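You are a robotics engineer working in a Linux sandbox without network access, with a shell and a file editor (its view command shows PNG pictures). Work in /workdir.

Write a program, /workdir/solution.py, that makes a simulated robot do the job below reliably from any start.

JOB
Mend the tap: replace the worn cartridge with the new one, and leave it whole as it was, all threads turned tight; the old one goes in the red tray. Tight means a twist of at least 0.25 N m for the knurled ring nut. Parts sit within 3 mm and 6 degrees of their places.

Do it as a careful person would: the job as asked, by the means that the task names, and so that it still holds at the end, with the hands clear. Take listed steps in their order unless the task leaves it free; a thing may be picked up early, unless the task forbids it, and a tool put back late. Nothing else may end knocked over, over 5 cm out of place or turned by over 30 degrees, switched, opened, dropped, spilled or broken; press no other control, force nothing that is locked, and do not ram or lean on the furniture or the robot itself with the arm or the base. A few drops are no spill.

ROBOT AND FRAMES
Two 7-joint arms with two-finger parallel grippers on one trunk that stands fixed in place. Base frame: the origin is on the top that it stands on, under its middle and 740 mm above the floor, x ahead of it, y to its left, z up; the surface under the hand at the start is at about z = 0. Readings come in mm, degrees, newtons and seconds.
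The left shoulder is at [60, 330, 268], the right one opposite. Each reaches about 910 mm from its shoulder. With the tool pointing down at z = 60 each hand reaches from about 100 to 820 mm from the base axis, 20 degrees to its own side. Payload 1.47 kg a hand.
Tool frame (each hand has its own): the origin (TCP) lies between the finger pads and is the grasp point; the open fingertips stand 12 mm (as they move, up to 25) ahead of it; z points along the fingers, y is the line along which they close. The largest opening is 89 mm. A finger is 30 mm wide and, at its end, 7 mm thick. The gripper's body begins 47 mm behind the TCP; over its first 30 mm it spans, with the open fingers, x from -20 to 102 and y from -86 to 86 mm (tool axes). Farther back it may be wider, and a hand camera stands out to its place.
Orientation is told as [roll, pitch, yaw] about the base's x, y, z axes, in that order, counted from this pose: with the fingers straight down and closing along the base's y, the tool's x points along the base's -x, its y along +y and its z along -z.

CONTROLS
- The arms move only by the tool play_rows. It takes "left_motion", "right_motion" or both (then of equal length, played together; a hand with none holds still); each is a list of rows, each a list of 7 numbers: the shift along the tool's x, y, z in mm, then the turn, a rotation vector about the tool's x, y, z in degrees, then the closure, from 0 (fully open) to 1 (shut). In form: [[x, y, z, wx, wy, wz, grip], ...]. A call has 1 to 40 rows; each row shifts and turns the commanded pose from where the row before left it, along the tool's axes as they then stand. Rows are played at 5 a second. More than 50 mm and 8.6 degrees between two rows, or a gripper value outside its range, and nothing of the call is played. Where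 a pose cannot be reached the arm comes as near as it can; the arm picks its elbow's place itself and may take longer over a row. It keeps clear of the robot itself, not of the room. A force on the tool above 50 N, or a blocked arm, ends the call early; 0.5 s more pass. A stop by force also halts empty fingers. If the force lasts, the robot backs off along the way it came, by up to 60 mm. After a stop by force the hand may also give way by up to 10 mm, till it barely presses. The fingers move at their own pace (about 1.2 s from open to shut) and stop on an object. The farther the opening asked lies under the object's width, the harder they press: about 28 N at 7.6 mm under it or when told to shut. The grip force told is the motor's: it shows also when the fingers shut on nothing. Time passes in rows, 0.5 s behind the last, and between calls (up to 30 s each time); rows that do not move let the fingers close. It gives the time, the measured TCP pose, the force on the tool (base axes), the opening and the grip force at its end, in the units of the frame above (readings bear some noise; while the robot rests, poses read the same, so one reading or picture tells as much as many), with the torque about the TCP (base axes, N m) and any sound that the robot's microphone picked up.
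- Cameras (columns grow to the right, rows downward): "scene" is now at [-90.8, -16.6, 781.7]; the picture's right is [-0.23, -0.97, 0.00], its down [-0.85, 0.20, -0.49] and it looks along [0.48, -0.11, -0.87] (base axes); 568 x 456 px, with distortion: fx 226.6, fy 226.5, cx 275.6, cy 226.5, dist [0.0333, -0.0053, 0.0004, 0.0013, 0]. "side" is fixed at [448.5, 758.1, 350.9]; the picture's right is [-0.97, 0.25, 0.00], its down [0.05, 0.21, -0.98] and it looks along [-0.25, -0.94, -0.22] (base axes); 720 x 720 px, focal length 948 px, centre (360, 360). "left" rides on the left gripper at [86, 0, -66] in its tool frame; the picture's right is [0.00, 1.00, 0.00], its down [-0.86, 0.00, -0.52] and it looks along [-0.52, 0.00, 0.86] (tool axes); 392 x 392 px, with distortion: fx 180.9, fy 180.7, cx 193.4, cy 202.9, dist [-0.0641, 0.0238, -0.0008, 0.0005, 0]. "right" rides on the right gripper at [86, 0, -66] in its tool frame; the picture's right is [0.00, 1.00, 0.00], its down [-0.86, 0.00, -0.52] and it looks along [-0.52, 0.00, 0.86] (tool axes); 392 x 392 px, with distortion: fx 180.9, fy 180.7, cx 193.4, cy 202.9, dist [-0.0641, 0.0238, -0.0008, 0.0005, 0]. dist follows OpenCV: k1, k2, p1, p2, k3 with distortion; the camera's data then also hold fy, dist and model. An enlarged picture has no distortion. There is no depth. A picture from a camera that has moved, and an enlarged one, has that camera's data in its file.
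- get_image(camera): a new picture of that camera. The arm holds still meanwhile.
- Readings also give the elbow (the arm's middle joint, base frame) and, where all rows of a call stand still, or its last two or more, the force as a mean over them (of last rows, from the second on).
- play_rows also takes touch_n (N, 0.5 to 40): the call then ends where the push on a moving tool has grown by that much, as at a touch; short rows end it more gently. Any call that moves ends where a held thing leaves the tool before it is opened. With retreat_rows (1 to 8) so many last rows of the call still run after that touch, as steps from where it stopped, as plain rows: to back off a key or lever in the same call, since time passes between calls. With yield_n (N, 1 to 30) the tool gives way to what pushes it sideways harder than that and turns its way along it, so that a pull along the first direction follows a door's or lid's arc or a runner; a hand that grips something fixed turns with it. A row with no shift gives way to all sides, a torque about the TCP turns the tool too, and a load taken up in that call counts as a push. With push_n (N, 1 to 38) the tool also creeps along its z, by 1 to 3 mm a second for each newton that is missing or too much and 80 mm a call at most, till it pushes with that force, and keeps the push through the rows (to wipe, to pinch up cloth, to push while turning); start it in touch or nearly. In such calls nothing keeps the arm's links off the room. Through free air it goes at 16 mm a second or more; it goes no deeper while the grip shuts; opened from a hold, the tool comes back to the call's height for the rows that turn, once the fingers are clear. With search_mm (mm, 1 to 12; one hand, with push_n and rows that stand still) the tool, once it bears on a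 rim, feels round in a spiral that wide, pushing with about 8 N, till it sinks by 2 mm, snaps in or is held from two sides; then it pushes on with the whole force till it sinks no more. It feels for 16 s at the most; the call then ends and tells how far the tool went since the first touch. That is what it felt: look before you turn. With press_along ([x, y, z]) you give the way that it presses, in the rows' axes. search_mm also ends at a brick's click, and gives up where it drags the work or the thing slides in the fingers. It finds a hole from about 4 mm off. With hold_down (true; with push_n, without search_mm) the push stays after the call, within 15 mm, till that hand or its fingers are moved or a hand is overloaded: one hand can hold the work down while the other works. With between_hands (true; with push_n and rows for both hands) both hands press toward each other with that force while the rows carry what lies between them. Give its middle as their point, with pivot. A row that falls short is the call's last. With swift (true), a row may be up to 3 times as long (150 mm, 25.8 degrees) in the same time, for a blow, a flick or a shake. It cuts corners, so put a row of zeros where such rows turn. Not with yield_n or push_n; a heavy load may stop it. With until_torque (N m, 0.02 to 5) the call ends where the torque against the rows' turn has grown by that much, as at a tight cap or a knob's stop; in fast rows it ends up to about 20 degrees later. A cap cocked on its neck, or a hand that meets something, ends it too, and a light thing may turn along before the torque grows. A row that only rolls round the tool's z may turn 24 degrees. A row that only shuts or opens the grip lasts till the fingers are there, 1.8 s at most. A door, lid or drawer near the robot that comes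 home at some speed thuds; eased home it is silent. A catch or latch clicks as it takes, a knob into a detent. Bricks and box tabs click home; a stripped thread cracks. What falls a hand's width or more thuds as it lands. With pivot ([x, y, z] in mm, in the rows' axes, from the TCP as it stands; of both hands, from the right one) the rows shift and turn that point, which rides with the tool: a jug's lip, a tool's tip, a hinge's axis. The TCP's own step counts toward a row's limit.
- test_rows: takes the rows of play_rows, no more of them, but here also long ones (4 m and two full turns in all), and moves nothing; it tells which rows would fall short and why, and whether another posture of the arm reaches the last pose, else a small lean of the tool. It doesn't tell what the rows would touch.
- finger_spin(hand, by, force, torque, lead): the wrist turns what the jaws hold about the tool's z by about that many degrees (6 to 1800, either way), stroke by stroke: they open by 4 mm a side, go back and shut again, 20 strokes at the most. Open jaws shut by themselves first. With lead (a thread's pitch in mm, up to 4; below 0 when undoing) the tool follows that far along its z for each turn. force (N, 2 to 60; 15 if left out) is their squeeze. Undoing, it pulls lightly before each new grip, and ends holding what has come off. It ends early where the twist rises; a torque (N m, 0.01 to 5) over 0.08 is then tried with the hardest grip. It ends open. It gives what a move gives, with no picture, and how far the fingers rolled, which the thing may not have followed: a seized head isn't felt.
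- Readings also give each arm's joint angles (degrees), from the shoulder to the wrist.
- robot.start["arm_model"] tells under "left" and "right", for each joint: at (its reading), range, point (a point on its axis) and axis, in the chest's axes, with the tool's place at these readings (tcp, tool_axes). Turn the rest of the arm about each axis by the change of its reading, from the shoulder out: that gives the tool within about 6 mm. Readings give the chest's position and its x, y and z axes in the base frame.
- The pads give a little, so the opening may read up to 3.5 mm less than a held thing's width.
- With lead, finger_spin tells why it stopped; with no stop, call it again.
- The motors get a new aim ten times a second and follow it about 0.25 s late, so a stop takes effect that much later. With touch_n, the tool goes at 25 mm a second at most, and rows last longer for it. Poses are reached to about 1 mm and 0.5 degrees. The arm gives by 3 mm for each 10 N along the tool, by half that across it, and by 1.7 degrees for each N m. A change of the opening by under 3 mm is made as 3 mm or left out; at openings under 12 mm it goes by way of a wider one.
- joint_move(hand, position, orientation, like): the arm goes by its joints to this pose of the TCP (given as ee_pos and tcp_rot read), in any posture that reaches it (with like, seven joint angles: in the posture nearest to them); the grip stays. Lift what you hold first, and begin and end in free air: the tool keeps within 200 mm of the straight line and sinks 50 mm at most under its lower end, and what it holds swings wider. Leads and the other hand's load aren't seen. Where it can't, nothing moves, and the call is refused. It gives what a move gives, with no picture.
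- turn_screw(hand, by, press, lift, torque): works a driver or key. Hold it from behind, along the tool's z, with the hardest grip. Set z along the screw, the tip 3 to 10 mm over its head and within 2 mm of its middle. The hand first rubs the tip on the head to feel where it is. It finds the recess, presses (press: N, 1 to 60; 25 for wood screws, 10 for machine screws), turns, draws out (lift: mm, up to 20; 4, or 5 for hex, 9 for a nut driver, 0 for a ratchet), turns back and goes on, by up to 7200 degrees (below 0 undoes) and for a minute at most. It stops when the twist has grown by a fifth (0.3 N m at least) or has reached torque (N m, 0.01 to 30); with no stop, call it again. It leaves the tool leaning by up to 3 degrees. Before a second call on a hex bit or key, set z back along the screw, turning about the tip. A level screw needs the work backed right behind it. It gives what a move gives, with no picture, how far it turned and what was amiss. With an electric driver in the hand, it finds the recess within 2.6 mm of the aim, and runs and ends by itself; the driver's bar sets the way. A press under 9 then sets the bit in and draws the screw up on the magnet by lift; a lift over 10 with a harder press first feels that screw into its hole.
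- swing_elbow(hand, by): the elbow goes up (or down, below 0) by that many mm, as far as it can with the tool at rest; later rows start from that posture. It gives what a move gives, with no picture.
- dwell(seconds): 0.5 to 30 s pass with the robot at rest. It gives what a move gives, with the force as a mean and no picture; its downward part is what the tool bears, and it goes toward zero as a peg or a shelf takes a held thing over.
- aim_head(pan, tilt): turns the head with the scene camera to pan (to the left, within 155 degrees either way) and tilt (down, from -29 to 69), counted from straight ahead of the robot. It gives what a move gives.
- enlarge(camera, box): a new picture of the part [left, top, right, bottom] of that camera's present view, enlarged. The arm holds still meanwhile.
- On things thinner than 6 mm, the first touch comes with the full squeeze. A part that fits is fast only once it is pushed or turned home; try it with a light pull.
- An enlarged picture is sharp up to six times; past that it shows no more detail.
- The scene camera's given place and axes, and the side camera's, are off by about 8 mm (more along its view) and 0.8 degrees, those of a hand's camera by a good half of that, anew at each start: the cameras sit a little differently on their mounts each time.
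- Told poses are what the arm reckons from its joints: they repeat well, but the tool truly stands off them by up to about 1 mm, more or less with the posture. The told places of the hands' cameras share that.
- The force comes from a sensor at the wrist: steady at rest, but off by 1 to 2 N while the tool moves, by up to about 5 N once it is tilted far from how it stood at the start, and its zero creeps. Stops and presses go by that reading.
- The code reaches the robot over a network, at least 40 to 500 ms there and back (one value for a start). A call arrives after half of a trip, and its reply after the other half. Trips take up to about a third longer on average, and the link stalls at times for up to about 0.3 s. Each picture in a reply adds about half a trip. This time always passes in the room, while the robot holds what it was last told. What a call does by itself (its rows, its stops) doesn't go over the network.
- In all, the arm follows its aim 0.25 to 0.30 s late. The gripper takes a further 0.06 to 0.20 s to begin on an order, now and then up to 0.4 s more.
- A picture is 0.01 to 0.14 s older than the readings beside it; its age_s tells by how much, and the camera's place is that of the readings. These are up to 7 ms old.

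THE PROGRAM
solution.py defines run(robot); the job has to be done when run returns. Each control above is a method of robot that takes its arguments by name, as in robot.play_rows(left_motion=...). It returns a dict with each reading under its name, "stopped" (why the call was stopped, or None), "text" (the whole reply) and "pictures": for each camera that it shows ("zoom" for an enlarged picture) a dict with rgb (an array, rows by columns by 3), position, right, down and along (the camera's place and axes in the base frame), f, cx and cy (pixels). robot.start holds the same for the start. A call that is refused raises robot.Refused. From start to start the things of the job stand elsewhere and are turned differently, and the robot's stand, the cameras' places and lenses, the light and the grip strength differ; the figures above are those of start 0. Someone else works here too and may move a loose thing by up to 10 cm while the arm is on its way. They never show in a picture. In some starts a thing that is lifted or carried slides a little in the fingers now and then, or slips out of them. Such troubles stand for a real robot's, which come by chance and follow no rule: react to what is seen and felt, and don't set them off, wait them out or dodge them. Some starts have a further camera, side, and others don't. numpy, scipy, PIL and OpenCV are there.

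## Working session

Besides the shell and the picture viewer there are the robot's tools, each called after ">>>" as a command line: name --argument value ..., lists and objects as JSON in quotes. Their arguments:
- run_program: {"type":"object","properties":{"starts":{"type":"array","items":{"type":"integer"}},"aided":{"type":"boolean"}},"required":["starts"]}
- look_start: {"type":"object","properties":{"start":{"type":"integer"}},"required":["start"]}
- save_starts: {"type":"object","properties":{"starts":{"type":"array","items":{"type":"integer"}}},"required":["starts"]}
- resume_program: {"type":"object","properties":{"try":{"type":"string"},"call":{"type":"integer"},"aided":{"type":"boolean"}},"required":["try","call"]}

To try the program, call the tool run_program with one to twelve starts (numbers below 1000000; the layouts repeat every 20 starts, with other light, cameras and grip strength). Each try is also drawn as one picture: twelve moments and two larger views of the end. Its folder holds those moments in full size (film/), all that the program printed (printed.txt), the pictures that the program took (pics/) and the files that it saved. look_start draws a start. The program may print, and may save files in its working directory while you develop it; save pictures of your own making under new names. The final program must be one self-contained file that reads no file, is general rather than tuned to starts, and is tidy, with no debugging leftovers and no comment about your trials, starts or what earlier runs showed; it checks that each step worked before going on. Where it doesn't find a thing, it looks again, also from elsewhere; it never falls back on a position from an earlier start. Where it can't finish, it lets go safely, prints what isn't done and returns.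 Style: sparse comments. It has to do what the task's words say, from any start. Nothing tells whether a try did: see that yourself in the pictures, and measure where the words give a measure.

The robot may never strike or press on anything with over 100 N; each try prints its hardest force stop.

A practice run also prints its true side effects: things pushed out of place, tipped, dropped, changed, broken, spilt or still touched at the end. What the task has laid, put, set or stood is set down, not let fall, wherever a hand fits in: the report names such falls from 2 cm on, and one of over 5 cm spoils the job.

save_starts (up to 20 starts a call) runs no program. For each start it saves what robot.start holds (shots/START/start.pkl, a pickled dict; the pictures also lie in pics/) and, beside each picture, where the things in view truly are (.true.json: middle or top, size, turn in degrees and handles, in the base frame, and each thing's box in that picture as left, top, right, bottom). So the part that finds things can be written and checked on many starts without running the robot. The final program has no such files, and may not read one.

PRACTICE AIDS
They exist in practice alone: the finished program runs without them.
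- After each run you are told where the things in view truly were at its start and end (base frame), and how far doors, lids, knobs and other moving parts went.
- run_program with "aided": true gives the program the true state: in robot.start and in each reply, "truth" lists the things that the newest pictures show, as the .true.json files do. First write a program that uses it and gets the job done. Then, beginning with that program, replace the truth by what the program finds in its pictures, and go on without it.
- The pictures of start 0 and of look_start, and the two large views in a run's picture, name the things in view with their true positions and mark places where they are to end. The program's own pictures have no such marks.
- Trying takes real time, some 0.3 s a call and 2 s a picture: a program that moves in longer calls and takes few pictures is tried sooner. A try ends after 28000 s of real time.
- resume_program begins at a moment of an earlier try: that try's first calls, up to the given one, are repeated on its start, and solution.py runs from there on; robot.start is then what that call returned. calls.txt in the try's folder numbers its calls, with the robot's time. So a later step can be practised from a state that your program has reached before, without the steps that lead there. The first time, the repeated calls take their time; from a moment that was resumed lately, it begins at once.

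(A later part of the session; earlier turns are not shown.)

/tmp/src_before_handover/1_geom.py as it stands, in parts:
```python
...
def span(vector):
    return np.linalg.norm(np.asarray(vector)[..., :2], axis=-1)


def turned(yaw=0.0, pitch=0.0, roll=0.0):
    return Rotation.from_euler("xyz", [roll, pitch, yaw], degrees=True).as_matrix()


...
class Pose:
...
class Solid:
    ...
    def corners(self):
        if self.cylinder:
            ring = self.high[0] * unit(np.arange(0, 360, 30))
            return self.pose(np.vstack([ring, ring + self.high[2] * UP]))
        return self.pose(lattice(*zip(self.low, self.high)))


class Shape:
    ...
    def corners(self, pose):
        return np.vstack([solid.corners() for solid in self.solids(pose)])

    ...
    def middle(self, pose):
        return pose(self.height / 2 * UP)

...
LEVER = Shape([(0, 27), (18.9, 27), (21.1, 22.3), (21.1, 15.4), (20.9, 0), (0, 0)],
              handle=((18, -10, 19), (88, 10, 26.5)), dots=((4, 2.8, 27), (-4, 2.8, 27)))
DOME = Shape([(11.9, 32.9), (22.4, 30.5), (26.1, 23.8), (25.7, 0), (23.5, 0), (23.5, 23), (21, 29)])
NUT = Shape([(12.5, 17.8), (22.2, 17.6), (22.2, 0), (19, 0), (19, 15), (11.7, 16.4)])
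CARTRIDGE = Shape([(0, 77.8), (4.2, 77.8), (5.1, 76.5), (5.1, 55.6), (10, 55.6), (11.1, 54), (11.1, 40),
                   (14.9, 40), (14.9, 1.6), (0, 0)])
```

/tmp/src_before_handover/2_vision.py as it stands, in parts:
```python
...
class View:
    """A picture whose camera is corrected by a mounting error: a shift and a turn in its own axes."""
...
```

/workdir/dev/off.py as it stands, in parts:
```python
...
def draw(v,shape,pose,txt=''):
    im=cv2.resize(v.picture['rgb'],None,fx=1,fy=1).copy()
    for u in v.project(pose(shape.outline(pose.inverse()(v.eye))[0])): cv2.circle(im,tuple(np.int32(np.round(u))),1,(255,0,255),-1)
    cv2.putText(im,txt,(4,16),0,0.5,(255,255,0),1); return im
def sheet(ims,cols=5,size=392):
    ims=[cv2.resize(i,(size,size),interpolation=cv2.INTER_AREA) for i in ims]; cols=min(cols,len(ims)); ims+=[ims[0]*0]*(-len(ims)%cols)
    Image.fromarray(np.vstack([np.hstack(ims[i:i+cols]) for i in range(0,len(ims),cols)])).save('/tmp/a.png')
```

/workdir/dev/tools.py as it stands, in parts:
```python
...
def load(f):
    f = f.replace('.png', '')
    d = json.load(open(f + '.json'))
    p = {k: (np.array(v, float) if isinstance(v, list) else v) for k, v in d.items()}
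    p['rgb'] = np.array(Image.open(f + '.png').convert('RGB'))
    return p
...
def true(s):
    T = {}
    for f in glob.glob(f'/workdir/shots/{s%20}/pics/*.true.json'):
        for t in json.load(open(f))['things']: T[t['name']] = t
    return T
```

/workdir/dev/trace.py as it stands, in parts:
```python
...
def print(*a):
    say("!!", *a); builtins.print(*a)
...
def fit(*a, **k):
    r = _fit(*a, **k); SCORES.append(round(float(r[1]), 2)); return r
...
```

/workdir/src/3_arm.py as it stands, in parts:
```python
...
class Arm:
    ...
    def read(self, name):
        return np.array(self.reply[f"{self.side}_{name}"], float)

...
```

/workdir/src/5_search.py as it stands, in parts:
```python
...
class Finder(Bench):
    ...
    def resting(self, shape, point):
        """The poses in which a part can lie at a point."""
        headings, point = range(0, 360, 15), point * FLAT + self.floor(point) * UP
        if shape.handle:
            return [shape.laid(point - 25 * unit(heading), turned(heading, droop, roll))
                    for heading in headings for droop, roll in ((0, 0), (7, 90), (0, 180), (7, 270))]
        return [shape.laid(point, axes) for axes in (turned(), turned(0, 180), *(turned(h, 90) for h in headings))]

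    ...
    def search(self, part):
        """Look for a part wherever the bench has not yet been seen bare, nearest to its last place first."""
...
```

```bash
cd /workdir && grep -v test_rows runs/021_start1/log.txt | cut -c1-330 | tail -n +13 | head -70; echo; echo =======; grep -v test_rows runs/021_start12/log.txt | cut -c1-330 | tail -n +13 | head -70
```

```text
    approach new cartridge [308.2  76.3 170.  150.    0.    0. ] strain 16 room 43 q [ 27.9 -18.7  17.2 145.1   6.7  53.   10.2] 
    sight new cartridge [0.86] [391.8  34.6   0. ] 0.0 err [-0.1 -1.4  0. ] 43.0deg 
  find_lug new cartridge err [-0.1 -1.4  0. ] 0.0deg 
    approach new cartridge [391.8  34.6  67.   62.    0.    0. ] strain -76 room 26 q [ 37.9   3.3   3.8 131.1  -0.3  45.6 -76.2] 
    sight new cartridge [0.73] [391.6  35.2   0. ] -43.0 err [-0.3 -0.8  0. ] 0.0deg 
  grasp new cartridge #69 t=90 at l [390.5  34.9  66.3  62.    0.    0. ] F=[0.2 0.2 0.3] w=21.1 
    sight new cartridge [0.55] [391.1  36.4  39.4] -43.0 err [-0.8 -0.6  0.4] 0.0deg 
    sight new cartridge [0.55] [391.1  36.3  39.4] -43.0 err [-0.8 -0.7  0.4] 0.0deg 
  inspect new cartridge hold [  0.5   0.  -66.3] -105.0 err [-0.8 -0.7  0.4] 0.0deg 
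approach new cartridge [390. -25. 150. 135.   0.   0.] strain 2 room 69 q [ 40.1   8.    7.2 121.   -1.4  51.1   3. ] 
  free_hand  #81 t=111 at l [389.5 -25.2 219.1 135.2  -0.1  -0.1] F=[ 0.1  0.3 -0.2] w=88.5 
    approach new cartridge [390.  -25.  200.  132.9   0.    0. ] strain 0 room 71 q [ 40.8   4.4   6.5 116.5  -0.7  59.2   0.4] 
      approach new cartridge [401.6 -18.6 200.   44.4   0.    0. ] strain -90 room 72 q [ 35.7   5.1  10.2 115.8  -1.1  59.1 -89.3] 
    identify new cartridge at [401.6 -18.6   0. ] [0.45] -> None  
    approach new cartridge [428.    0.  200.  138.1   0.    0. ] strain 0 room 35 q [ 36.5   6.2   5.6 114.3  -0.7  59.6   0.3] 
      approach new cartridge [437.4   7.  200.   49.4   0.    0. ] strain -90 room 34 q [ 30.5   6.7  10.4 113.8  -1.4  59.5 -89.2] 
    identify new cartridge at [437.4   7.    0. ] [0.45, 0.34, 0.44, 0.45] -> None  
    approach new cartridge [232.   72.  200.  123.7   0.    0. ] strain 0 room 35 q [ 37.  -31.8  17.4 149.6  10.6  61.3  -9.9] 
      approach new cartridge [220.   70.  200.    1.6   0.    0. ] strain -120 room 27 q [  62.5  -31.4   -3.9  150.4   -2.2   61.  -118.3] 
    identify new cartridge at [220.  70.   0.] [0.18] -> None  
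    approach new cartridge [ 220.  -156.   200.   108.2    0.     0. ] strain 0 room 108 q [ 57.8   9.7  14.8 110.1  -2.8  60.7   2.1] 
    approach new cartridge [ 516.  -172.   200.   132.3    0.     0. ] strain 0 room 187 q [46.4 47.8  2.7 51.5 -1.9 81.   0.6] 
    approach RAISED NoRoom('the hand has no room') #151 t=157 at l [ 515.4 -172.   200.3  132.1   -0.2    0.1] F=[0.1 0.1 0.1] w=88.5 []
    approach RAISED NoRoom('the hand has no room') #184 t=157 at l [ 515.4 -172.   200.3  132.1   -0.2    0.1] F=[0.1 0.1 0.1] w=88.5 []
    approach new cartridge [272.  228.  200.  154.3   0.    0. ] strain 0 room 40 q [ 33.9 -49.7  -7.5 160.5  -5.9  69.2   5.5] 
      approach new cartridge [254.  220.  200.  240.4   0.    0. ] strain 90 room 44 q [ 14.6 -54.3  13.2 162.   11.   71.8  79.4] 
    identify new cartridge at [254. 220.   0.] [0.22] -> None  
    approach new cartridge [224.  228.  200.  178.1   0.    0. ] strain 30 room 26 q [ 32.7 -62.4  -0.8 165.8  -0.6  76.5  30.3] 
      approach new cartridge [216.3 228.8 200.  267.1   0.    0. ] strain 120 room 44 q [ 23.  -64.7   7.9 166.2   7.4  78.5 112.1] 
    identify new cartridge at [216.3 228.8   0. ] [0.15] -> None  
    approach RAISED NoRoom('the hand has no room') #272 t=205 at l [216.  228.9 199.9 267.2  -0.1  -0.2] F=[ 0.1 -0.1  0. ] w=88.5 []
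    approach RAISED NoRoom('the hand has no room') #338 t=205 at l [216.  228.9 199.9 267.2  -0.1  -0.2] F=[ 0.1 -0.1  0. ] w=88.5 []
   #343 play_rows ['stopped in row 13 (left hand): the force on the tool passed its limit at 78 N (the readings are from after the stop); the commanded pose is now the measured one']
    approach RAISED Mishap('stopped in row 13 (left hand): the force on the tool passed its limit at 78 N (the readings are from after the stop); the commanded pose is now the measured one') #343 t=266 at l [583.9 158.3 305.7 163.    0.5  -0.1] F=[-3.8  1.7  0.3] w=88.5 []
!!again stopped in row 13 (left hand): the force on the tool passed its limit at 78 N (the readings are from after the stop); the commanded pose is now the measured one
  free_hand  #345 t=269 at l [583.5 158.3 306.1 163.    0.3  -0.1] F=[-3.4  1.5  0.7] w=88.5 
      approach new cartridge [220.1 149.6 230.  135.    0.    0. ] strain 3 room 123 q [ 65.6 -50.  -13.7 155.  -10.9  74.6  14.6] 
    left_on_tap new cartridge False [0.08] False {'name': 'new cartridge', 'centre': [422.0, -11.0, 17.0], 'size': [30.0, 33.0, 78.0], 'yaw': 123.0, 'tilt': 84, 'foot_top_z': [-3.0, 38.0]} 
    approach new cartridge [220.1 149.6 200.  131.6   0.    0. ] strain 0 room 115 q [ 57.4 -48.   -7.9 159.7  -6.4  68.3   5.8] 
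      approach new cartridge [204.5 174.5 290.  222.9   0.    0. ] strain 90 room 84 q [ 43.9 -54.9   1.9 148.2   1.7  86.8  87.6] 
    identify new cartridge at [204.5 174.5  15. ] [0.23] -> None  
    approach new cartridge [232.   72.  200.  123.7   0.    0. ] strain 0 room 35 q [ 73.1 -31.2 -15.4 149.4  -9.   61.4   8. ] 
      approach new cartridge [220.   68.  200.   31.4   0.    0. ] strain -90 room 26 q [ 68.3 -31.3  -8.9 150.1  -5.3  61.  -85.5] 
    identify new cartridge at [220.  68.   0.] [0.19] -> None  
    approach new cartridge [168.  160.  290.  182.4   0.    0. ] strain 60 room 75 q [ 48.1 -58.1   5.6 149.3   4.9  88.6  53.4] 
      approach new cartridge [161.9 152.3 290.   -0.2   0.    0. ] strain -120 room 79 q [  70.8  -57.3   -6.6  148.8   -5.4   88.3 -112.6] 
    identify new cartridge at [161.9 152.3   7.4] [0.3] -> None  
    approach new cartridge [216.  228.  200.  176.8   0.    0. ] strain 30 room 26 q [ 14.7 -66.2  14.8 165.9  13.8  79.9  14.9] 
      approach new cartridge [223.7 227.7 200.  268.    0.    0. ] strain 120 room 45 q [ 21.8 -62.7   8.4 165.5   7.7  76.9 112. ] 
    identify new cartridge at [223.7 227.7   0. ] [0.16] -> None  
    approach new cartridge [396.  -20.  200.  133.8   0.    0. ] strain 0 room 64 q [ 44.3   4.4   1.8 116.5   0.   59.1   0.1] 
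      approach new cartridge [409.6 -22.  200.   44.8   0.    0. ] strain -90 room 70 q [ 38.8   6.7   6.6 113.7  -0.8  59.9 -89.3] 
    identify new cartridge at [409.6 -22.    0. ] [0.49, 0.37, 0.47, 0.49] -> None  
    approach new cartridge [220.  560.  200.  235.2   0.    0. ] strain 0 room 175 q [-38.1 -39.  -15.3 154.2 -10.8  64.2   9.8] 
    approach new cartridge [528.   -8.  200.  144.2   0.    0. ] strain 0 room 32 q [  6.4  25.8  36.2  92.7 -16.5  66.8  10.4] 
    approach new cartridge [580.  160.  290.  161.9   0.    0. ] strain 0 room 41 q [-6.5 15.1 28.8 89.9 -7.4 76.9  5. ] 
      approach new cartridge [578.9 162.9 290.  162.1   0.    0. ] strain 0 room 40 q [-6.8 14.7 28.6 90.4 -7.1 76.7  5.1] 
    identify new cartridge at [578.9 162.9   0. ] [0.09] -> None  
    approach RAISED NoRoom('the hand has no room') #496 t=394 at l [578.9 163.5 289.5 162.4   0.    0. ] F=[ 0.2  0.  -0.2] w=88.5 []
    approach RAISED NoRoom('the hand has no room') #562 t=394 at l [578.9 163.5 289.5 162.4   0.    0. ] F=[ 0.2  0.  -0.2] w=88.5 []
    approach new cartridge [ 320. -284.  200.  113.    0.    0.] strain 0 room 134 q [ 48.4  48.   35.5  57.8 -25.9  81.   11.4] 
   #569 play_rows ['stopped in row 15 (left hand): the force on the tool passed its limit at 68 N (the readings are from after the stop); the commanded pose is now the measured one']
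    approach RAISED Mishap('stopped in row 15 (left hand): the force on the tool passed its limit at 68 N (the readings are from after the stop); the commanded pose is now the measured one') #569 t=448 at l [600.9   2.1 211.4 142.4   3.4  -3.5] F=[-0.4  0.1 -0.7] w=88.5 []
!!EXC Traceback (most recent call last):
  File "solution.py", line 1318, in tumble
    try: job.recover(part)
         ~~~~~~~~~~~^^^^^^
  File "solution.py", line 1274, in outer
    r = inner(self, *a, **k)
  File "solution.py", line 1173, in recover

=======
    approach new cartridge [125.5  -1.  170.  150.    0.    0. ] strain 49 room 40 q [ 55.2 -23.7  22.9 148.3  11.1  54.2  39.8] 
    sight new cartridge [0.85] [191.3 -43.6   0. ] 0.0 err [ 1.1 -1.3  0. ] -59.0deg 
  find_lug new cartridge err [ 1.1 -1.3  0. ] 1.0deg 
    approach new cartridge [191.3 -43.6  67.  240.    0.    0. ] strain 131 room 43 q [ 33.3  -6.7  37.2 140.9   6.1  44.7 125.7] 
    sight new cartridge [0.68] [191.3 -42.9   0. ] 60.0 err [ 1.  -0.6  0. ] 1.0deg 
  grasp new cartridge #68 t=102 at l [191.  -42.2  66.9 240.1   0.   -0.2] F=[ 0.3 -0.3 -0.3] w=22.0 
    sight new cartridge [0.6] [190.8 -43.3  39.8] 59.9 err [ 0.6 -1.1 -0.2] 0.9deg 
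    sight new cartridge [0.6] [190.8 -43.3  39.9] 59.9 err [ 0.6 -1.  -0.1] 0.9deg 
  inspect new cartridge hold [  0.6   0.3 -66.9] 177.9 err [ 0.6 -1.  -0.1] -1.1deg 
approach new cartridge [ 315. -250.  150.  120.    0.    0.] strain 6 room 137 q [ 40.1  41.9  38.1  78.6 -26.5  68.4  21. ] 
  free_hand  #80 t=126 at l [ 315.3 -248.8  219.8  120.1    0.1    0.1] F=[ 0.3 -0.3 -0.2] w=87.5 
    approach new cartridge [ 315.  -250.   200.   113.7    0.     0. ] strain 0 room 138 q [ 40.5  40.2  39.7  73.1 -25.4  75.3  13.5] 
      approach new cartridge [ 333.4 -248.8  200.    25.3    0.     0. ] strain -90 room 113 q [ 47.2  38.6  27.1  71.  -17.4  74.4 -81. ] 
    identify new cartridge at [ 333.4 -248.8    0. ] [0.62, 0.37, 0.47, 0.48] -> (array([ 354.4, -244.1,   14.9]), 90, 28) TILTED [354.0, -244.0, 14.0] 90 yaw 118.0 z [-8.0, 36.0] 
  search new cartridge {'name': 'new cartridge', 'centre': [354.0, -244.0, 14.0], 'size': [30.0, 33.0, 78.0], 'yaw': 118.0, 'tilt': 90, 'foot_top_z': [-8.0, 36.0]} 
      approach new cartridge [ 333.3 -255.4   27.    28.2    0.     0. ] strain -87 room 87 q [ 47.9  45.7  24.7  77.9 -20.3  60.8 -76.1] 
      sight new cartridge [0.68] [ 320.6 -262.1   14.9] 28.2 TILTED [354.0, -244.0, 14.0] 90 yaw 118.0 z [-8.0, 36.0] 
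    grasp new cartridge #100 t=157 at l [ 334.1 -255.    27.2   28.3    0.2   -0.2] F=[ 0.  -0.8  0.2] w=28.8 
   #118 play_rows ['the left wrist leant on something, up to 44 N', 'stopped in row 6 (left hand): the arm was blocked (hand on something outside); the commanded pose is now the measured one']
   #119 play_rows ['the left wrist leant on something, up to 9 N']
      free_hand  #120 t=211 at r [ 290.   -10.3  329.8 -180.    -0.1  -90. ] F=[-0.1 -0.8 -0.1] w=22.0 
      stow  right [ 469.6 -419.8  330.   -40.1    0.2    0. ] q [   8.4  -12.1  -18.5  112.3   -3.8   79.5 -148.9] left [363.   43.7 351.5 269.7   0.1 -75.4] q [ 19.   39.8   8.6  62.6  39.8 142.7 136.2] right [ 469.6 -419.8  330.   -40.1    0.2    0. ] q [   8.4  -12.1  -18.5  112.3   -3.8   79.5 -148.9] w 22.0 
    hand_over RAISED Mishap('stopped in row 6 (left hand): the arm was blocked (hand on something outside); the commanded pose is now the measured one') #123 t=207 at l [363.   43.7 351.5 269.7   0.1 -75.4] F=[2.1 0.3 0.8] w=48.8 []
!!again stopped in row 6 (left hand): the arm was blocked (hand on something outside); the commanded pose is now the measured one
  free_hand  #125 t=223 at l [363.   43.7 351.5 269.8   0.1 -75.4] F=[1.9 0.2 0.8] w=48.8 
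    approach RAISED NoRoom('the hand has no room') #191 t=223 at l [363.   43.7 351.5 269.8   0.1 -75.4] F=[1.9 0.2 0.8] w=48.8 []
    approach RAISED NoRoom('the hand has no room') #257 t=223 at l [363.   43.7 351.5 269.8   0.1 -75.4] F=[1.9 0.2 0.8] w=48.8 []
    approach RAISED NoRoom('the hand has no room') #323 t=223 at l [363.   43.7 351.5 269.8   0.1 -75.4] F=[1.9 0.2 0.8] w=48.8 []
    approach RAISED NoRoom('the hand has no room') #389 t=223 at l [363.   43.7 351.5 269.8   0.1 -75.4] F=[1.9 0.2 0.8] w=48.8 []
    approach RAISED NoRoom('the hand has no room') #455 t=223 at l [363.   43.7 351.5 269.8   0.1 -75.4] F=[1.9 0.2 0.8] w=48.8 []
    approach RAISED NoRoom('the hand has no room') #521 t=223 at l [363.   43.7 351.5 269.8   0.1 -75.4] F=[1.9 0.2 0.8] w=48.8 []
    approach RAISED NoRoom('the hand has no room') #587 t=223 at l [363.   43.7 351.5 269.8   0.1 -75.4] F=[1.9 0.2 0.8] w=48.8 []
    approach RAISED NoRoom('the hand has no room') #653 t=223 at l [363.   43.7 351.5 269.8   0.1 -75.4] F=[1.9 0.2 0.8] w=48.8 []
   #714 play_rows ['left hand out of reach, approached as far as the arm can: row 8 (row 8: the arm is stretched; short by 6.0 mm and 0.0 degrees)']
    approach new cartridge [ 380. -224.  200.  270.    0.    0.] strain 150 room 83 q [ 51.8  36.7  12.3  71.   -7.5  73.3 153.8] [47s]
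    approach new cartridge [ 460.  -208.   200.   126.6    0.     0. ] strain 0 room 80 q [ 36.9  48.   31.7  56.6 -23.2  80.6  10. ] 
    approach new cartridge [248.  -64.  200.  115.5   0.    0. ] strain 0 room 132 q [ 15.1  -6.4  48.2 126.5   5.7  58.1  -4.3] 
    approach new cartridge [108.  -92.  200.   96.5   0.    0. ] strain 0 room 44 q [ 26.2 -11.8  55.  128.9  11.1  58.5  -8.5] 
    approach new cartridge [184.   20.  200.  111.8   0.    0. ] strain 0 room 43 q [ 51.4 -25.8  15.6 145.6   7.7  59.6  -6.5] 
      approach new cartridge [170.8  20.7 200.  229.7   0.    0. ] strain 120 room 28 q [ 60.9 -26.3   8.8 146.5   4.4  59.7 116.2] 
    identify new cartridge at [170.8  20.7   0. ] [0.23] -> None  
    approach new cartridge [220.  176.  200.  136.1   0.    0. ] strain 0 room 36 q [ 55.7 -53.9 -10.1 162.1  -8.6  71.6   8.7] 
    approach RAISED NoRoom('the hand has no room') #812 t=550 at l [219.2 175.5 200.  136.2   0.    0. ] F=[ 0.  -0.9 -0.7] w=48.8 []
    approach RAISED NoRoom('the hand has no room') #878 t=550 at l [219.2 175.5 200.  136.2   0.    0. ] F=[ 0.  -0.9 -0.7] w=48.8 []
   #881 play_rows ['stopped in row 11 (left hand): the force on the tool passed its limit at 66 N (the readings are from after the stop); the commanded pose is now the measured one']
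    approach RAISED Mishap('stopped in row 11 (left hand): the force on the tool passed its limit at 66 N (the readings are from after the stop); the commanded pose is now the measured one') #881 t=628 at l [536.3 164.7 312.6 155.1  -0.4  -0.2] F=[-1.9 -1.5 -1.8] w=48.8 []
!!EXC Traceback (most recent call last):
  File "solution.py", line 1318, in tumble
    try: job.recover(part)
         ~~~~~~~~~~~^^^^^^
  File "solution.py", line 1274, in outer
    r = inner(self, *a, **k)
  File "solution.py", line 1174, in recover
    self.retrieve(part)
    ~~~~~~~~~~~~~^^^^^^
  File "solution.py", line 1274, in outer
    r = inner(self, *a, **k)
  File "solution.py", line 1166, in retrieve
    self.hand_over(part)
    ~~~~~~~~~~~~~~^^^^^^
  File "solution.py", line 1274, in outer
    r = inner(self, *a, **k)
  File "solution.py", line 1142, in hand_over
    left.move(backed(left.aim, 90), step=15)
    ~~~~~~~~~^^^^^^^^^^^^^^^^^^^^^^^^^^^^^^^
  File "solution.py", line 444, in move
    raise Mishap(reply["stopped"])
<run_path>.Mishap: stopped in row 6 (left hand): the arm was blocked (hand on something outside); the commanded pose is now the measured one

During handling of the above exception, another exception occurred:
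```

View /workdir/runs/021_start12/film.png

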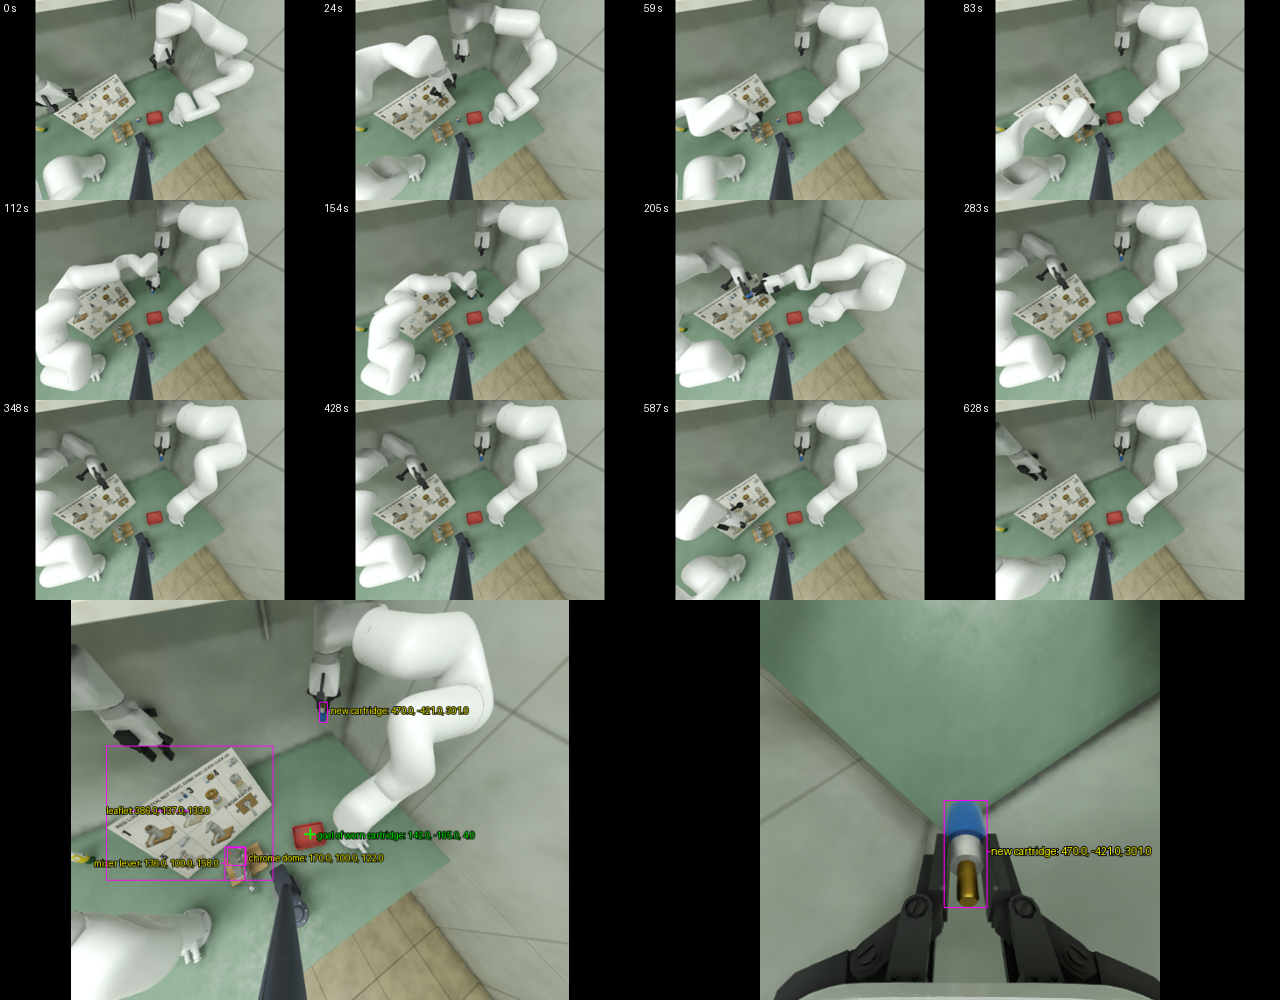

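```bash
cd /workdir && head -3 runs/021_start12/log.txt | cut -c1-300; head -3 runs/021_start1/log.txt | cut -c1-300; ls shots | head -30; python3 - <<'E'
import json,glob
for s in (0,1,12):
    seen={}
    for f in glob.glob(f'shots/{s}/pics/*.true.json'):
        d=json.load(open(f))
        for t in (d if isinstance(d,list) else d.get('things',[])):
            seen[t['name']]=t
    print(s)
    for k,t in seen.items(): print('  ',{a:b for a,b in t.items() if a!='box'})
E
```

```text
  lay_out  views 3 tap (array([176.,  96.,   0.]), 180) [ 6. -4.] tray [ 142. -170.    0.] [ 0. -5.] leaflet [294.5 102.9   0. ] walls 846.0 -618.0 new [192. -36.   0.] [1. 5.] 
  stow  right [ 470.  -419.8  330.   -40.    -0.2    0.2] q [  16.4  -13.1  -25.5  112.6   -5.7   79.1 -147.4] left [260.2 -59.8 330.3 199.8  -0.3   0. ] q [ 58.4  -8.    4.  108.8   0.8  79.2  81.9] right [ 470.  -419.8  330.   -40.    -0.2    0.2] q [  16.4  -13.1  -25.5  112.6   -5.7   79.1 -147.
    sight lever [0.61] [166.9  97.4 142.2] 179.4 err [-2.6 -2.6 -1.8] -0.6deg 
  lay_out  views 3 tap (array([224., 142.,   0.]), 180) [ 4. -8.] tray [ 272. -190.    0.] [1. 1.] leaflet [366.3 352.6   0. ] walls 846.0 -606.0 new [380.  38.   0.] [-13.   3.] 
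  stow  right [ 469.3 -420.   329.8  -40.    -0.1    0.1] q [  15.1  -13.   -24.3  112.7   -5.4   79.2 -147.7] left [260.4 -59.7 329.8 199.9   0.1  -0.1] q [ 44.3  -8.4  17.1 108.9   2.4  79.2  80.6] right [ 469.3 -420.   329.8  -40.    -0.1    0.1] q [  15.1  -13.   -24.3  112.7   -5.4   79.2 -147.
    sight lever [0.55] [221.  144.1 135.1] 180.0 err [ 1.5 -5.9 -8.9] -0.0deg 
0
1
10
11
12
13
14
15
16
17
18
19
2
3
4
5
6
7
8
9
0
   {'name': 'new cartridge', 'centre': [206.0, 86.0, 39.0], 'size': [30.0, 33.0, 78.0], 'yaw': -69.0, 'tilt': 0, 'foot_top_z': [0.0, 78.0]}
   {'name': 'chrome dome', 'centre': [320.0, 50.0, 122.0], 'size': [51.0, 51.0, 33.0], 'yaw': -90.0, 'tilt': 0, 'foot_top_z': [105.0, 138.0]}
   {'name': 'mixer lever', 'centre': [286.0, 50.0, 158.0], 'size': [42.0, 109.0, 27.0], 'yaw': -90.0, 'tilt': 0, 'foot_top_z': [144.0, 171.0]}
   {'name': 'worn cartridge', 'centre': [318.0, 50.0, 121.0], 'size': [30.0, 33.0, 78.0], 'yaw': -90.0, 'tilt': 0, 'foot_top_z': [82.0, 160.0]}
   {'name': 'scrap', 'top': [225.0, -128.0, 4.0], 'size': [124.0, 94.0], 'yaw': 38.0}
   {'name': 'leaflet', 'centre': [570.0, 41.0, 133.0], 'size': [420.0, 193.0, 265.0], 'yaw': -90.0, 'tilt': 0, 'foot_top_z': [0.0, 265.0]}
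   {'name': 'red tray', 'centre': [225.0, -128.0, 13.0], 'size': [130.0, 100.0, 25.0], 'yaw': 38.0, 'tilt': 0, 'foot_top_z': [0.0, 25.0]}
1
   {'name': 'new cartridge', 'centre': [393.0, 35.0, 39.0], 'size': [30.0, 33.0, 78.0], 'yaw': 47.0, 'tilt': 0, 'foot_top_z': [0.0, 78.0]}
   {'name': 'chrome dome', 'centre': [220.0, 150.0, 122.0], 'size': [51.0, 51.0, 33.0], 'yaw': -90.0, 'tilt': 0, 'foot_top_z': [105.0, 138.0]}
   {'name': 'mixer lever', 'centre': [186.0, 150.0, 158.0], 'size': [42.0, 109.0, 27.0], 'yaw': -90.0, 'tilt': 0, 'foot_top_z': [144.0, 171.0]}
   {'name': 'worn cartridge', 'centre': [218.0, 150.0, 121.0], 'size': [30.0, 33.0, 78.0], 'yaw': -90.0, 'tilt': 0, 'foot_top_z': [82.0, 160.0]}
   {'name': 'scrap', 'top': [271.0, -191.0, 4.0], 'size': [124.0, 94.0], 'yaw': -107.0}
   {'name': 'leaflet', 'centre': [462.0, 320.0, 133.0], 'size': [420.0, 193.0, 265.0], 'yaw': -106.0, 'tilt': 0, 'foot_top_z': [0.0, 265.0]}
   {'name': 'red tray', 'centre': [271.0, -191.0, 13.0], 'size': [130.0, 100.0, 25.0], 'yaw': -107.0, 'tilt': 0, 'foot_top_z': [0.0, 25.0]}
12
   {'name': 'new cartridge', 'centre': [191.0, -41.0, 39.0], 'size': [30.0, 33.0, 78.0], 'yaw': 149.0, 'tilt': 0, 'foot_top_z': [0.0, 78.0]}
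   {'name': 'chrome dome', 'centre': [170.0, 100.0, 122.0], 'size': [51.0, 51.0, 33.0], 'yaw': -90.0, 'tilt': 0, 'foot_top_z': [105.0, 138.0]}
   {'name': 'mixer lever', 'centre': [136.0, 100.0, 158.0], 'size': [42.0, 109.0, 27.0], 'yaw': -90.0, 'tilt': 0, 'foot_top_z': [144.0, 171.0]}
   {'name': 'scrap', 'top': [142.0, -165.0, 4.0], 'size': [124.0, 94.0], 'yaw': -109.0}
   {'name': 'leaflet', 'centre': [386.0, 137.0, 133.0], 'size': [420.0, 193.0, 265.0], 'yaw': -72.0, 'tilt': 0, 'foot_top_z': [0.0, 265.0]}
   {'name': 'red tray', 'centre': [142.0, -165.0, 13.0], 'size': [130.0, 100.0, 25.0], 'yaw': -109.0, 'tilt': 0, 'foot_top_z': [0.0, 25.0]}
   {'name': 'contact glue tube', 'centre': [490.0, 610.0, 75.0], 'size': [48.0, 31.0, 150.0], 'yaw': -99.0, 'tilt': 0, 'foot_top_z': [0.0, 150.0]}
```

```bash
cd /workdir && cat dev/off.py dev/ed.py; cat lm.py; cat > /tmp/g1.py <<'E'
exec(open('/workdir/dev/off.py').read())
L=pickle.load(open('/workdir/runs/021_start1/log.pkl','rb'))
for i,e in enumerate(L):
    print(i,e['n'],e['tag'],e['kind'],e['pic']['rgb'].shape, np.round(e['aim']))
E
python3 /tmp/g1.py | sed -n 15,40p
```

```text
import sys,glob,pickle,os,time
sys.path.insert(0,'/workdir/dev')
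for f in sorted(glob.glob('/workdir/src/[12]_*.py')): exec(open(f).read())
np.set_printoptions(precision=1, suppress=True, linewidth=170)
from PIL import Image
SH={'mixer lever':LEVER,'chrome dome':DOME,'knurled ring nut':NUT,'worn cartridge':CARTRIDGE,'new cartridge':CARTRIDGE}
def tpose(T,name):
    t=T[name]; off={"mixer lever": 33.5, "new cartridge": 1.5, "worn cartridge": 1.5}.get(name, 0)
    return Pose(np.array([*t['centre'][:2],t['foot_top_z'][0]])-off*unit(t['yaw']-90),turned(t['yaw']-90))
def green(L):
    v=View(L[1]['pic'],np.zeros(6),0); return np.median(v.tint()[:220].reshape(-1,2),0)
def draw(v,shape,pose,txt=''):
    im=cv2.resize(v.picture['rgb'],None,fx=1,fy=1).copy()
    for u in v.project(pose(shape.outline(pose.inverse()(v.eye))[0])): cv2.circle(im,tuple(np.int32(np.round(u))),1,(255,0,255),-1)
    cv2.putText(im,txt,(4,16),0,0.5,(255,255,0),1); return im
def sheet(ims,cols=5,size=392):
    ims=[cv2.resize(i,(size,size),interpolation=cv2.INTER_AREA) for i in ims]; cols=min(cols,len(ims)); ims+=[ims[0]*0]*(-len(ims)%cols)
    Image.fromarray(np.vstack([np.hstack(ims[i:i+cols]) for i in range(0,len(ims),cols)])).save('/tmp/a.png')
def sub(f, a, b, n=1):
    f='/workdir/'+f; s=open(f).read(); assert s.count(a)>=1, (f,a); open(f,'w').write(s.replace(a,b,n))
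def between(f, a, b, new):
    f='/workdir/'+f; s=open(f).read(); i=s.index(a); j=s.index(b,i); open(f,'w').write(s[:i]+new+s[j:])
G,V,A,B,S,J,T='src/1_geom.py','src/2_vision.py','src/3_arm.py','src/4_bench.py','src/5_search.py','src/6_job.py','dev/trace.py'
import sys,pickle,re
from PIL import Image, ImageDraw
# lm.py size cols key regex runs...
sz,cols,key,rx=int(sys.argv[1]),int(sys.argv[2]),sys.argv[3],sys.argv[4]
ims=[]
for run in sys.argv[5:]:
    L=pickle.load(open(run+'/log.pkl','rb'))
    for i,r in enumerate(L):
        if re.search(rx,f"{i}:{r['tag']}"):
            for k in key.split(','):
                if k in r: ims.append((f"{run[5:]} {i} {r['tag']}",r[k]['rgb']))
cols=min(cols,len(ims))
W=Image.new('RGB',(sz*cols,sz*((len(ims)+cols-1)//cols))); d=ImageDraw.Draw(W)
for k,(t,a) in enumerate(ims):
    im=Image.fromarray(a); s=sz/max(im.size)
    W.paste(im.resize((int(im.width*s),int(im.height*s)),Image.LANCZOS),(sz*(k%cols),sz*(k//cols)))
    d.text((sz*(k%cols)+3,sz*(k//cols)+3),t,fill=(255,255,0))
W.save('/tmp/a.png'); print(len(ims))
14 85 recover:new/search:new get_image (392, 392, 3) [389. -25. 200. 133.  -0.  -0.]
15 86 recover:new/search:new/identify enlarge (392, 392, 3) [389. -25. 200. 133.  -0.  -0.]
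16 90 recover:new/search:new/identify enlarge (392, 392, 3) [402. -19. 200.  44.  -0.  -0.]
17 94 recover:new/search:new get_image (392, 392, 3) [428.   0. 200. 138.   0.   0.]
18 95 recover:new/search:new/identify enlarge (392, 392, 3) [428.   0. 200. 138.   0.   0.]
19 99 recover:new/search:new/identify enlarge (392, 392, 3) [438.   7. 200.  49.   0.  -0.]
20 103 recover:new/search:new get_image (392, 392, 3) [233.  72. 200. 123.   0.   0.]
21 104 recover:new/search:new/identify enlarge (392, 392, 3) [233.  72. 200. 123.   0.   0.]
22 109 recover:new/search:new/identify enlarge (392, 392, 3) [220.  70. 200.   1.   0.   0.]
23 114 recover:new/search:new get_image (392, 392, 3) [ 220. -156.  200.  108.   -0.    0.]
24 118 recover:new/search:new get_image (392, 392, 3) [ 515. -172.  200.  132.   -0.    0.]
25 189 recover:new/search:new get_image (392, 392, 3) [272. 229. 200. 154.  -0.   0.]
26 190 recover:new/search:new/identify enlarge (392, 392, 3) [272. 229. 200. 154.  -0.   0.]
27 194 recover:new/search:new/identify enlarge (392, 392, 3) [254. 220. 200. 240.   0.   0.]
28 199 recover:new/search:new get_image (392, 392, 3) [223. 229. 200. 178.   0.   0.]
29 200 recover:new/search:new/identify enlarge (392, 392, 3) [223. 229. 200. 178.   0.   0.]
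30 206 recover:new/search:new/identify enlarge (392, 392, 3) [216. 229. 200. 267.  -0.  -0.]
31 352 recover:new/search:new/left_on_tap enlarge (392, 392, 3) [220. 150. 230. 135.  -0.   0.]
32 357 recover:new/search:new get_image (392, 392, 3) [220. 150. 200. 131.  -0.   0.]
33 358 recover:new/search:new/identify enlarge (392, 392, 3) [220. 150. 200. 131.  -0.   0.]
34 364 recover:new/search:new/identify enlarge (392, 392, 3) [205. 175. 290. 223.  -0.  -0.]
35 368 recover:new/search:new get_image (392, 392, 3) [232.  72. 200. 124.  -0.   0.]
36 369 recover:new/search:new/identify enlarge (392, 392, 3) [232.  72. 200. 124.  -0.   0.]
37 374 recover:new/search:new/identify enlarge (392, 392, 3) [220.  68. 200.  31.   0.   0.]
38 380 recover:new/search:new get_image (392, 392, 3) [168. 160. 290. 182.   0.   0.]
39 381 recover:new/search:new/identify enlarge (392, 392, 3) [168. 160. 290. 182.   0.   0.]
```

```bash
cd /workdir && cat > /tmp/g1.py <<'E'
exec(open('/workdir/dev/off.py').read())
L=pickle.load(open('/workdir/runs/021_start1/log.pkl','rb'))
ims=[]
for i in (14,15,16,17,18,19):
    e=L[i]; v=View(e['pic'],e['error'],e['green'])
    ax=turned(33,84); p=Pose(np.array([422,-11,17])-39*ax[:,2],ax)
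    ims.append(draw(v,CARTRIDGE,p,str(i)))
sheet(ims,3)
E
python3 /tmp/g1.py
```

```text
(no output)
```

View /tmp/a.png

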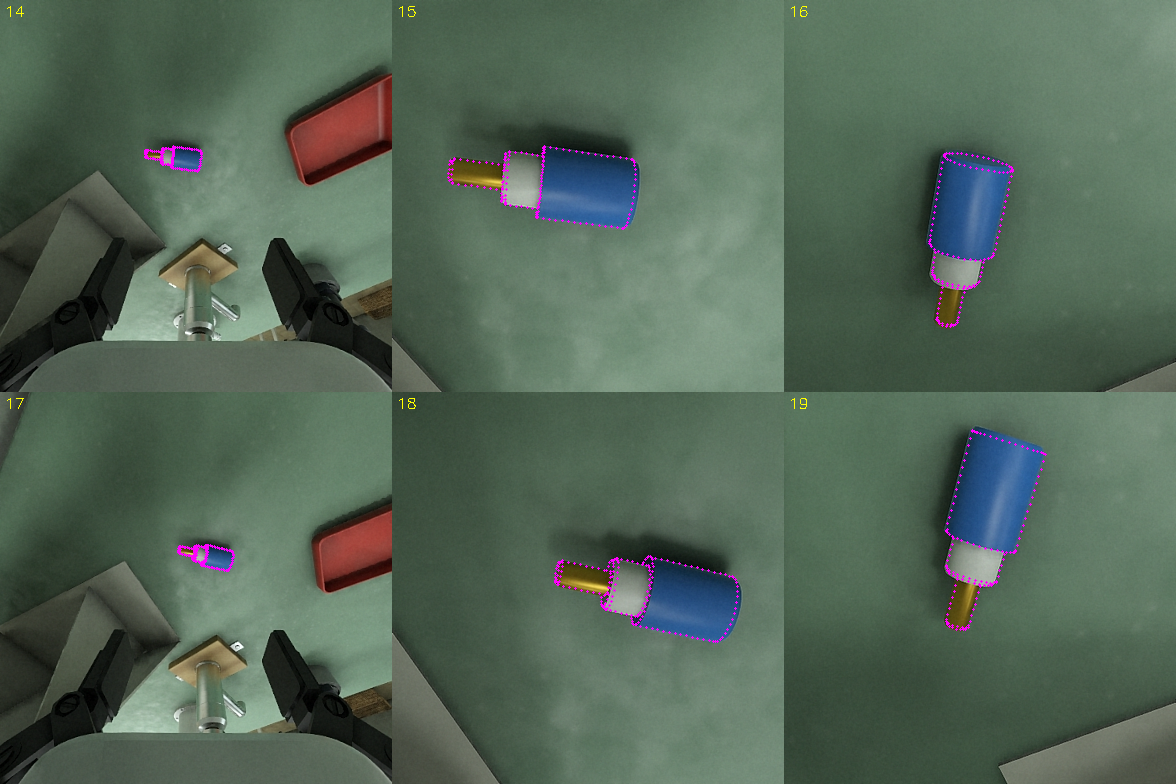

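```bash
cd /workdir && cat > /tmp/g2.py <<'E'
import sys,glob,pickle,re,time
for f in sorted(glob.glob('/workdir/src/[1-5]_*.py')): exec(open(f).read())
np.set_printoptions(precision=1, suppress=True, linewidth=170)
NM={'lever':('mixer lever',LEVER),'dome':('chrome dome',DOME),'ring':('knurled ring nut',NUT),'worn':('worn cartridge',CARTRIDGE),'new':('new cartridge',CARTRIDGE)}
class F(Finder):
    def __init__(s): pass
    def floor(s,p): return s.z
for run in sys.argv[1:]:
    try: L=pickle.load(open(run+'/log.pkl','rb'))
    except Exception as e: continue
    pts=[np.array([float(x) for x in m.split()]) for m in re.findall(r'identify [a-z ]+ at \[([^\]]+)\]',open(run+'/log.txt').read())]
    E=[e for e in L if e['tag'].endswith('identify')]
    if len(E)!=2*len(pts): print(run,len(E),len(pts)); continue
    for k,pt in enumerate(pts):
        es=E[2*k:2*k+2]
        m=re.search(r':(\w+)',es[0]['tag']); 
        name,shape=NM[m.group(1)] if m else (None,None)
        if not m: continue
        views=[View(e['pic'],e['error'],e['green']) for e in es]
        T=es[1]['T'].get(name); f=F(); f.z=pt[2]
        near=T and span(np.array(T['centre'])-pt)
        if near and near>60 and k>3: continue
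        out=[]
        for free in ('xyc','xyzabc'):
            t0=time.time()
            p,s=fit(views,shape,f.resting(shape,pt),(30,30,0),free)
            out.append(f"{s:.2f} {shape.middle(p)} t{p.tilt:.0f} low {shape.corners(p)[:,2].min():.1f} [{time.time()-t0:.1f}s]")
        riv=[round(float(fit(views,sh,f.resting(sh,pt),(30,30,0),'xyc')[1]),2) for sh in (LEVER,DOME,NUT) if sh is not shape]
        print(run[5:],m.group(1),pt,'near',near and round(near),T and (T['centre'],T['tilt']),' | '.join(out),riv,flush=True)
E
python3 /tmp/g2.py runs/021_* runs/020_* runs/019_* 2>&1 | cut -c1-260
```

```text
021_start1 new [401.6 -18.6   0. ] near 22 ([422.0, -11.0, 17.0], 84) 0.45 [422.4 -10.9  14.9] t90 low 0.0 [0.4s] | 0.62 [422.4 -12.1  19.7] t82 low -0.1 [0.5s] [0.35, 0.45, 0.47]
021_start1 new [437.4   7.    0. ] near 24 ([422.0, -11.0, 17.0], 84) 0.45 [421.  -11.3  14.9] t90 low 0.0 [0.4s] | 0.56 [422.1 -12.   19.7] t85 low 1.6 [0.5s] [0.34, 0.44, 0.45]
021_start1 new [220.  70.   0.] near 218 ([422.0, -11.0, 17.0], 84) 0.18 [239.1  92.2  14.9] t90 low 0.0 [0.4s] | 0.25 [210.2  90.9  30. ] t165 low -11.4 [0.5s] [0.37, 0.28, 0.37]
021_start1 new [254. 220.   0.] near 286 ([422.0, -11.0, 17.0], 84) 0.22 [266.  200.   38.9] t180 low 0.0 [0.4s] | 0.33 [266.5 205.8  11.6] t173 low -28.7 [0.6s] [0.48, 0.37, 0.46]
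021_start1 new [409.6 -22.    0. ] near 17 ([422.0, -11.0, 17.0], 84) 0.49 [422.2 -10.8  14.9] t90 low 0.0 [0.4s] | 0.60 [422.2 -12.2  20. ] t84 low 1.0 [0.5s] [0.37, 0.47, 0.49]
021_start12 new [ 333.4 -248.8    0. ] near 21 ([354.0, -244.0, 14.0], 90) 0.62 [ 354.4 -244.1   14.9] t90 low 0.0 [0.3s] | 0.63 [ 354.  -244.4   16.4] t89 low 0.9 [0.4s] [0.37, 0.46, 0.48]
021_start12 new [170.8  20.7   0. ] near 533 ([470.0, -421.0, 301.0], 0) 0.23 [188.3  44.1  14.9] t90 low 0.0 [0.3s] | 0.27 [188.4  44.2  15.5] t93 low -1.3 [0.5s] [0.27, 0.18, 0.22]
020_start0 new [185.  132.9   0. ] near 10 ([190.0, 124.0, 39.0], 0) 0.69 [191.3 124.7  38.9] t0 low 0.0 [0.3s] | 0.69 [191.4 124.7  39.2] t0 low 0.3 [0.5s] [0.17, 0.18, 0.24]
020_start0 new [308.6 125.7   0. ] near 119 ([190.0, 124.0, 39.0], 0) 0.19 [280.  102.   14.9] t90 low 0.0 [0.3s] | 0.25 [314.  172.9  52.9] t167 low 11.7 [0.5s] [0.19, 0.19, 0.19]
020_start0 new [320. -30.   0.] near 202 ([190.0, 124.0, 39.0], 0) 0.17 [302.2  -3.3  14.9] t90 low 0.0 [0.3s] | 0.26 [314.4  -3.3   8.6] t103 low -14.5 [0.5s] [0.36, 0.29, 0.31]
020_start0 new [389.3 174.1   0. ] near 206 ([190.0, 124.0, 39.0], 0) 0.26 [411.9 165.2  38.9] t180 low 0.0 [0.4s] | 0.31 [410.4 166.2  49.2] t174 low 9.0 [0.6s] [0.37, 0.4, 0.88]
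020_start2 lever [214.4 133.7   3.9] near 54 ([268.0, 125.0, 14.0], 0) 0.33 [211.9 148.7  17.4] t180 low 3.9 [1.4s] | 0.43 [216.  139.5  13.4] t110 low -10.9 [1.7s] [0.27, 0.31]
020_start2 lever [217.3 140.8   4.5] near 53 ([268.0, 125.0, 14.0], 0) 0.36 [211.9 148.3  18. ] t180 low 4.5 [1.5s] | 0.49 [201.4 146.2  41. ] t167 low 14.0 [1.8s] [0.31, 0.41]
020_start2 lever [214.1 139.3   4.3] near 56 ([268.0, 125.0, 14.0], 0) 0.36 [211.3 148.3  17.8] t180 low 4.3 [1.5s] | 0.48 [170.8 141.5   5.2] t101 low -30.1 [1.7s] [0.31, 0.4]
020_start2 lever [213.9 138.5   3.9] near 56 ([268.0, 125.0, 14.0], 0) 0.36 [211.4 148.3  17.4] t180 low 3.9 [1.5s] | 0.45 [205.2 147.   33.2] t165 low 7.0 [1.8s] [0.31, 0.39]
020_start2 lever [219.7 140.1   4.1] near 51 ([268.0, 125.0, 14.0], 0) 0.34 [211.8 147.9  17.6] t180 low 4.1 [1.5s] | 0.47 [165.1 147.2 -20.3] t101 low -59.4 [1.7s] [0.31, 0.39]
020_start2 lever [221.  140.4   4. ] near 49 ([268.0, 125.0, 14.0], 0) 0.35 [211.4 148.2  17.5] t180 low 4.0 [1.6s] | 0.45 [171.3 139.5  13.3] t101 low -17.5 [1.7s] [0.31, 0.39]
020_start2 lever [219.7 139.9   3.9] near 51 ([268.0, 125.0, 14.0], 0) 0.34 [210.7 147.8  17.4] t180 low 3.9 [1.5s] | 0.45 [172.6 142.9  -2.5] t101 low -38.2 [1.8s] [0.31, 0.39]
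020_start4 ring [245.3 -67.1   0. ] near 5 ([247.0, -72.0, 9.0], 180) 0.81 [246.5 -71.7   8.9] t180 low 0.0 [0.3s] | 0.81 [246.5 -71.7   8.7] t179 low -0.7 [0.5s] [0.44, 0.46]
020_start4 ring [ 238.9 -119.5    0. ] near 6 ([240.0, -125.0, 99.0], 180) 0.82 [ 239.9 -124.9    8.9] t180 low 0.0 [0.3s] | 0.82 [ 239.9 -125.     9.1] t179 low -0.2 [0.4s] [0.42, 0.47]
020_start4 ring [ 231.1 -124.     0. ] near 5 ([233.0, -129.0, 9.0], 180) 0.83 [ 232.4 -129.1    8.9] t180 low 0.0 [0.3s] | 0.83 [ 232.3 -129.3    9.6] t179 low 0.2 [0.4s] [0.43, 0.48]
020_start4 ring [ 231.5 -123.6    0. ] near 6 ([233.0, -129.0, 9.0], 180) 0.82 [ 232.4 -129.1    8.9] t180 low 0.0 [0.3s] | 0.82 [ 232.3 -129.3    9.3] t178 low -0.2 [0.5s] [0.42, 0.48]
020_start4 ring [ 231.2 -124.     0. ] near 5 ([233.0, -129.0, 9.0], 180) 0.79 [ 232.3 -129.     8.9] t180 low 0.0 [0.3s] | 0.79 [ 232.2 -129.2    9.2] t179 low -0.2 [0.5s] [0.4, 0.47]
020_start7 new [330.4 155.9   0. ] near 13 ([342.0, 149.0, 39.0], 0) 0.71 [339.8 149.8  38.9] t0 low 0.0 [0.3s] | 0.71 [339.9 149.8  39.4] t0 low 0.4 [0.5s] [0.2, 0.19, 0.26]
020_start7 new [263.3  88.2   0. ] near 99 ([342.0, 149.0, 39.0], 0) 0.16 [233.5  85.9  38.9] t180 low 0.0 [0.3s] | 0.31 [231.6  85.7  70.7] t165 low 29.4 [0.4s] [0.24, 0.24, 0.35]
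020_start7 new [168.   71.5   0. ] near 190 ([342.0, 149.0, 39.0], 0) 0.17 [154.2  88.6  38.9] t180 low 0.0 [0.3s] | 0.22 [165.9  96.3  10.5] t101 low -11.3 [0.5s] [0.37, 0.29, 0.32]
020_start7 new [191.1 -23.4   0. ] near 229 ([342.0, 149.0, 39.0], 0) 0.23 [204.2 -46.2  38.9] t180 low 0.0 [0.3s] | 0.48 [205.2 -47.   63.3] t177 low 23.7 [0.5s] [0.35, 0.42, 0.92]
020_start7 new [341.5 151.2   0. ] near 2 ([342.0, 149.0, 39.0], 0) 0.71 [339.8 149.9  38.9] t0 low 0.0 [0.3s] | 0.72 [339.9 149.8  39.4] t0 low 0.5 [0.4s] [0.21, 0.18, 0.26]
020_start7 new [340.9 150.1   0. ] near 2 ([342.0, 149.0, 39.0], 0) 0.71 [339.6 149.8  38.9] t0 low 0.0 [0.3s] | 0.71 [339.7 149.7  40. ] t0 low 1.0 [0.4s] [0.21, 0.18, 0.24]
020_start9 ring [508.9 -31.1   0. ] near 7 ([512.0, -37.0, 9.0], 0) 0.88 [513.7 -37.9   8.9] t0 low 0.0 [0.3s] | 0.88 [513.8 -37.7   7.5] t0 low -1.5 [0.5s] [0.35, 0.44]
```

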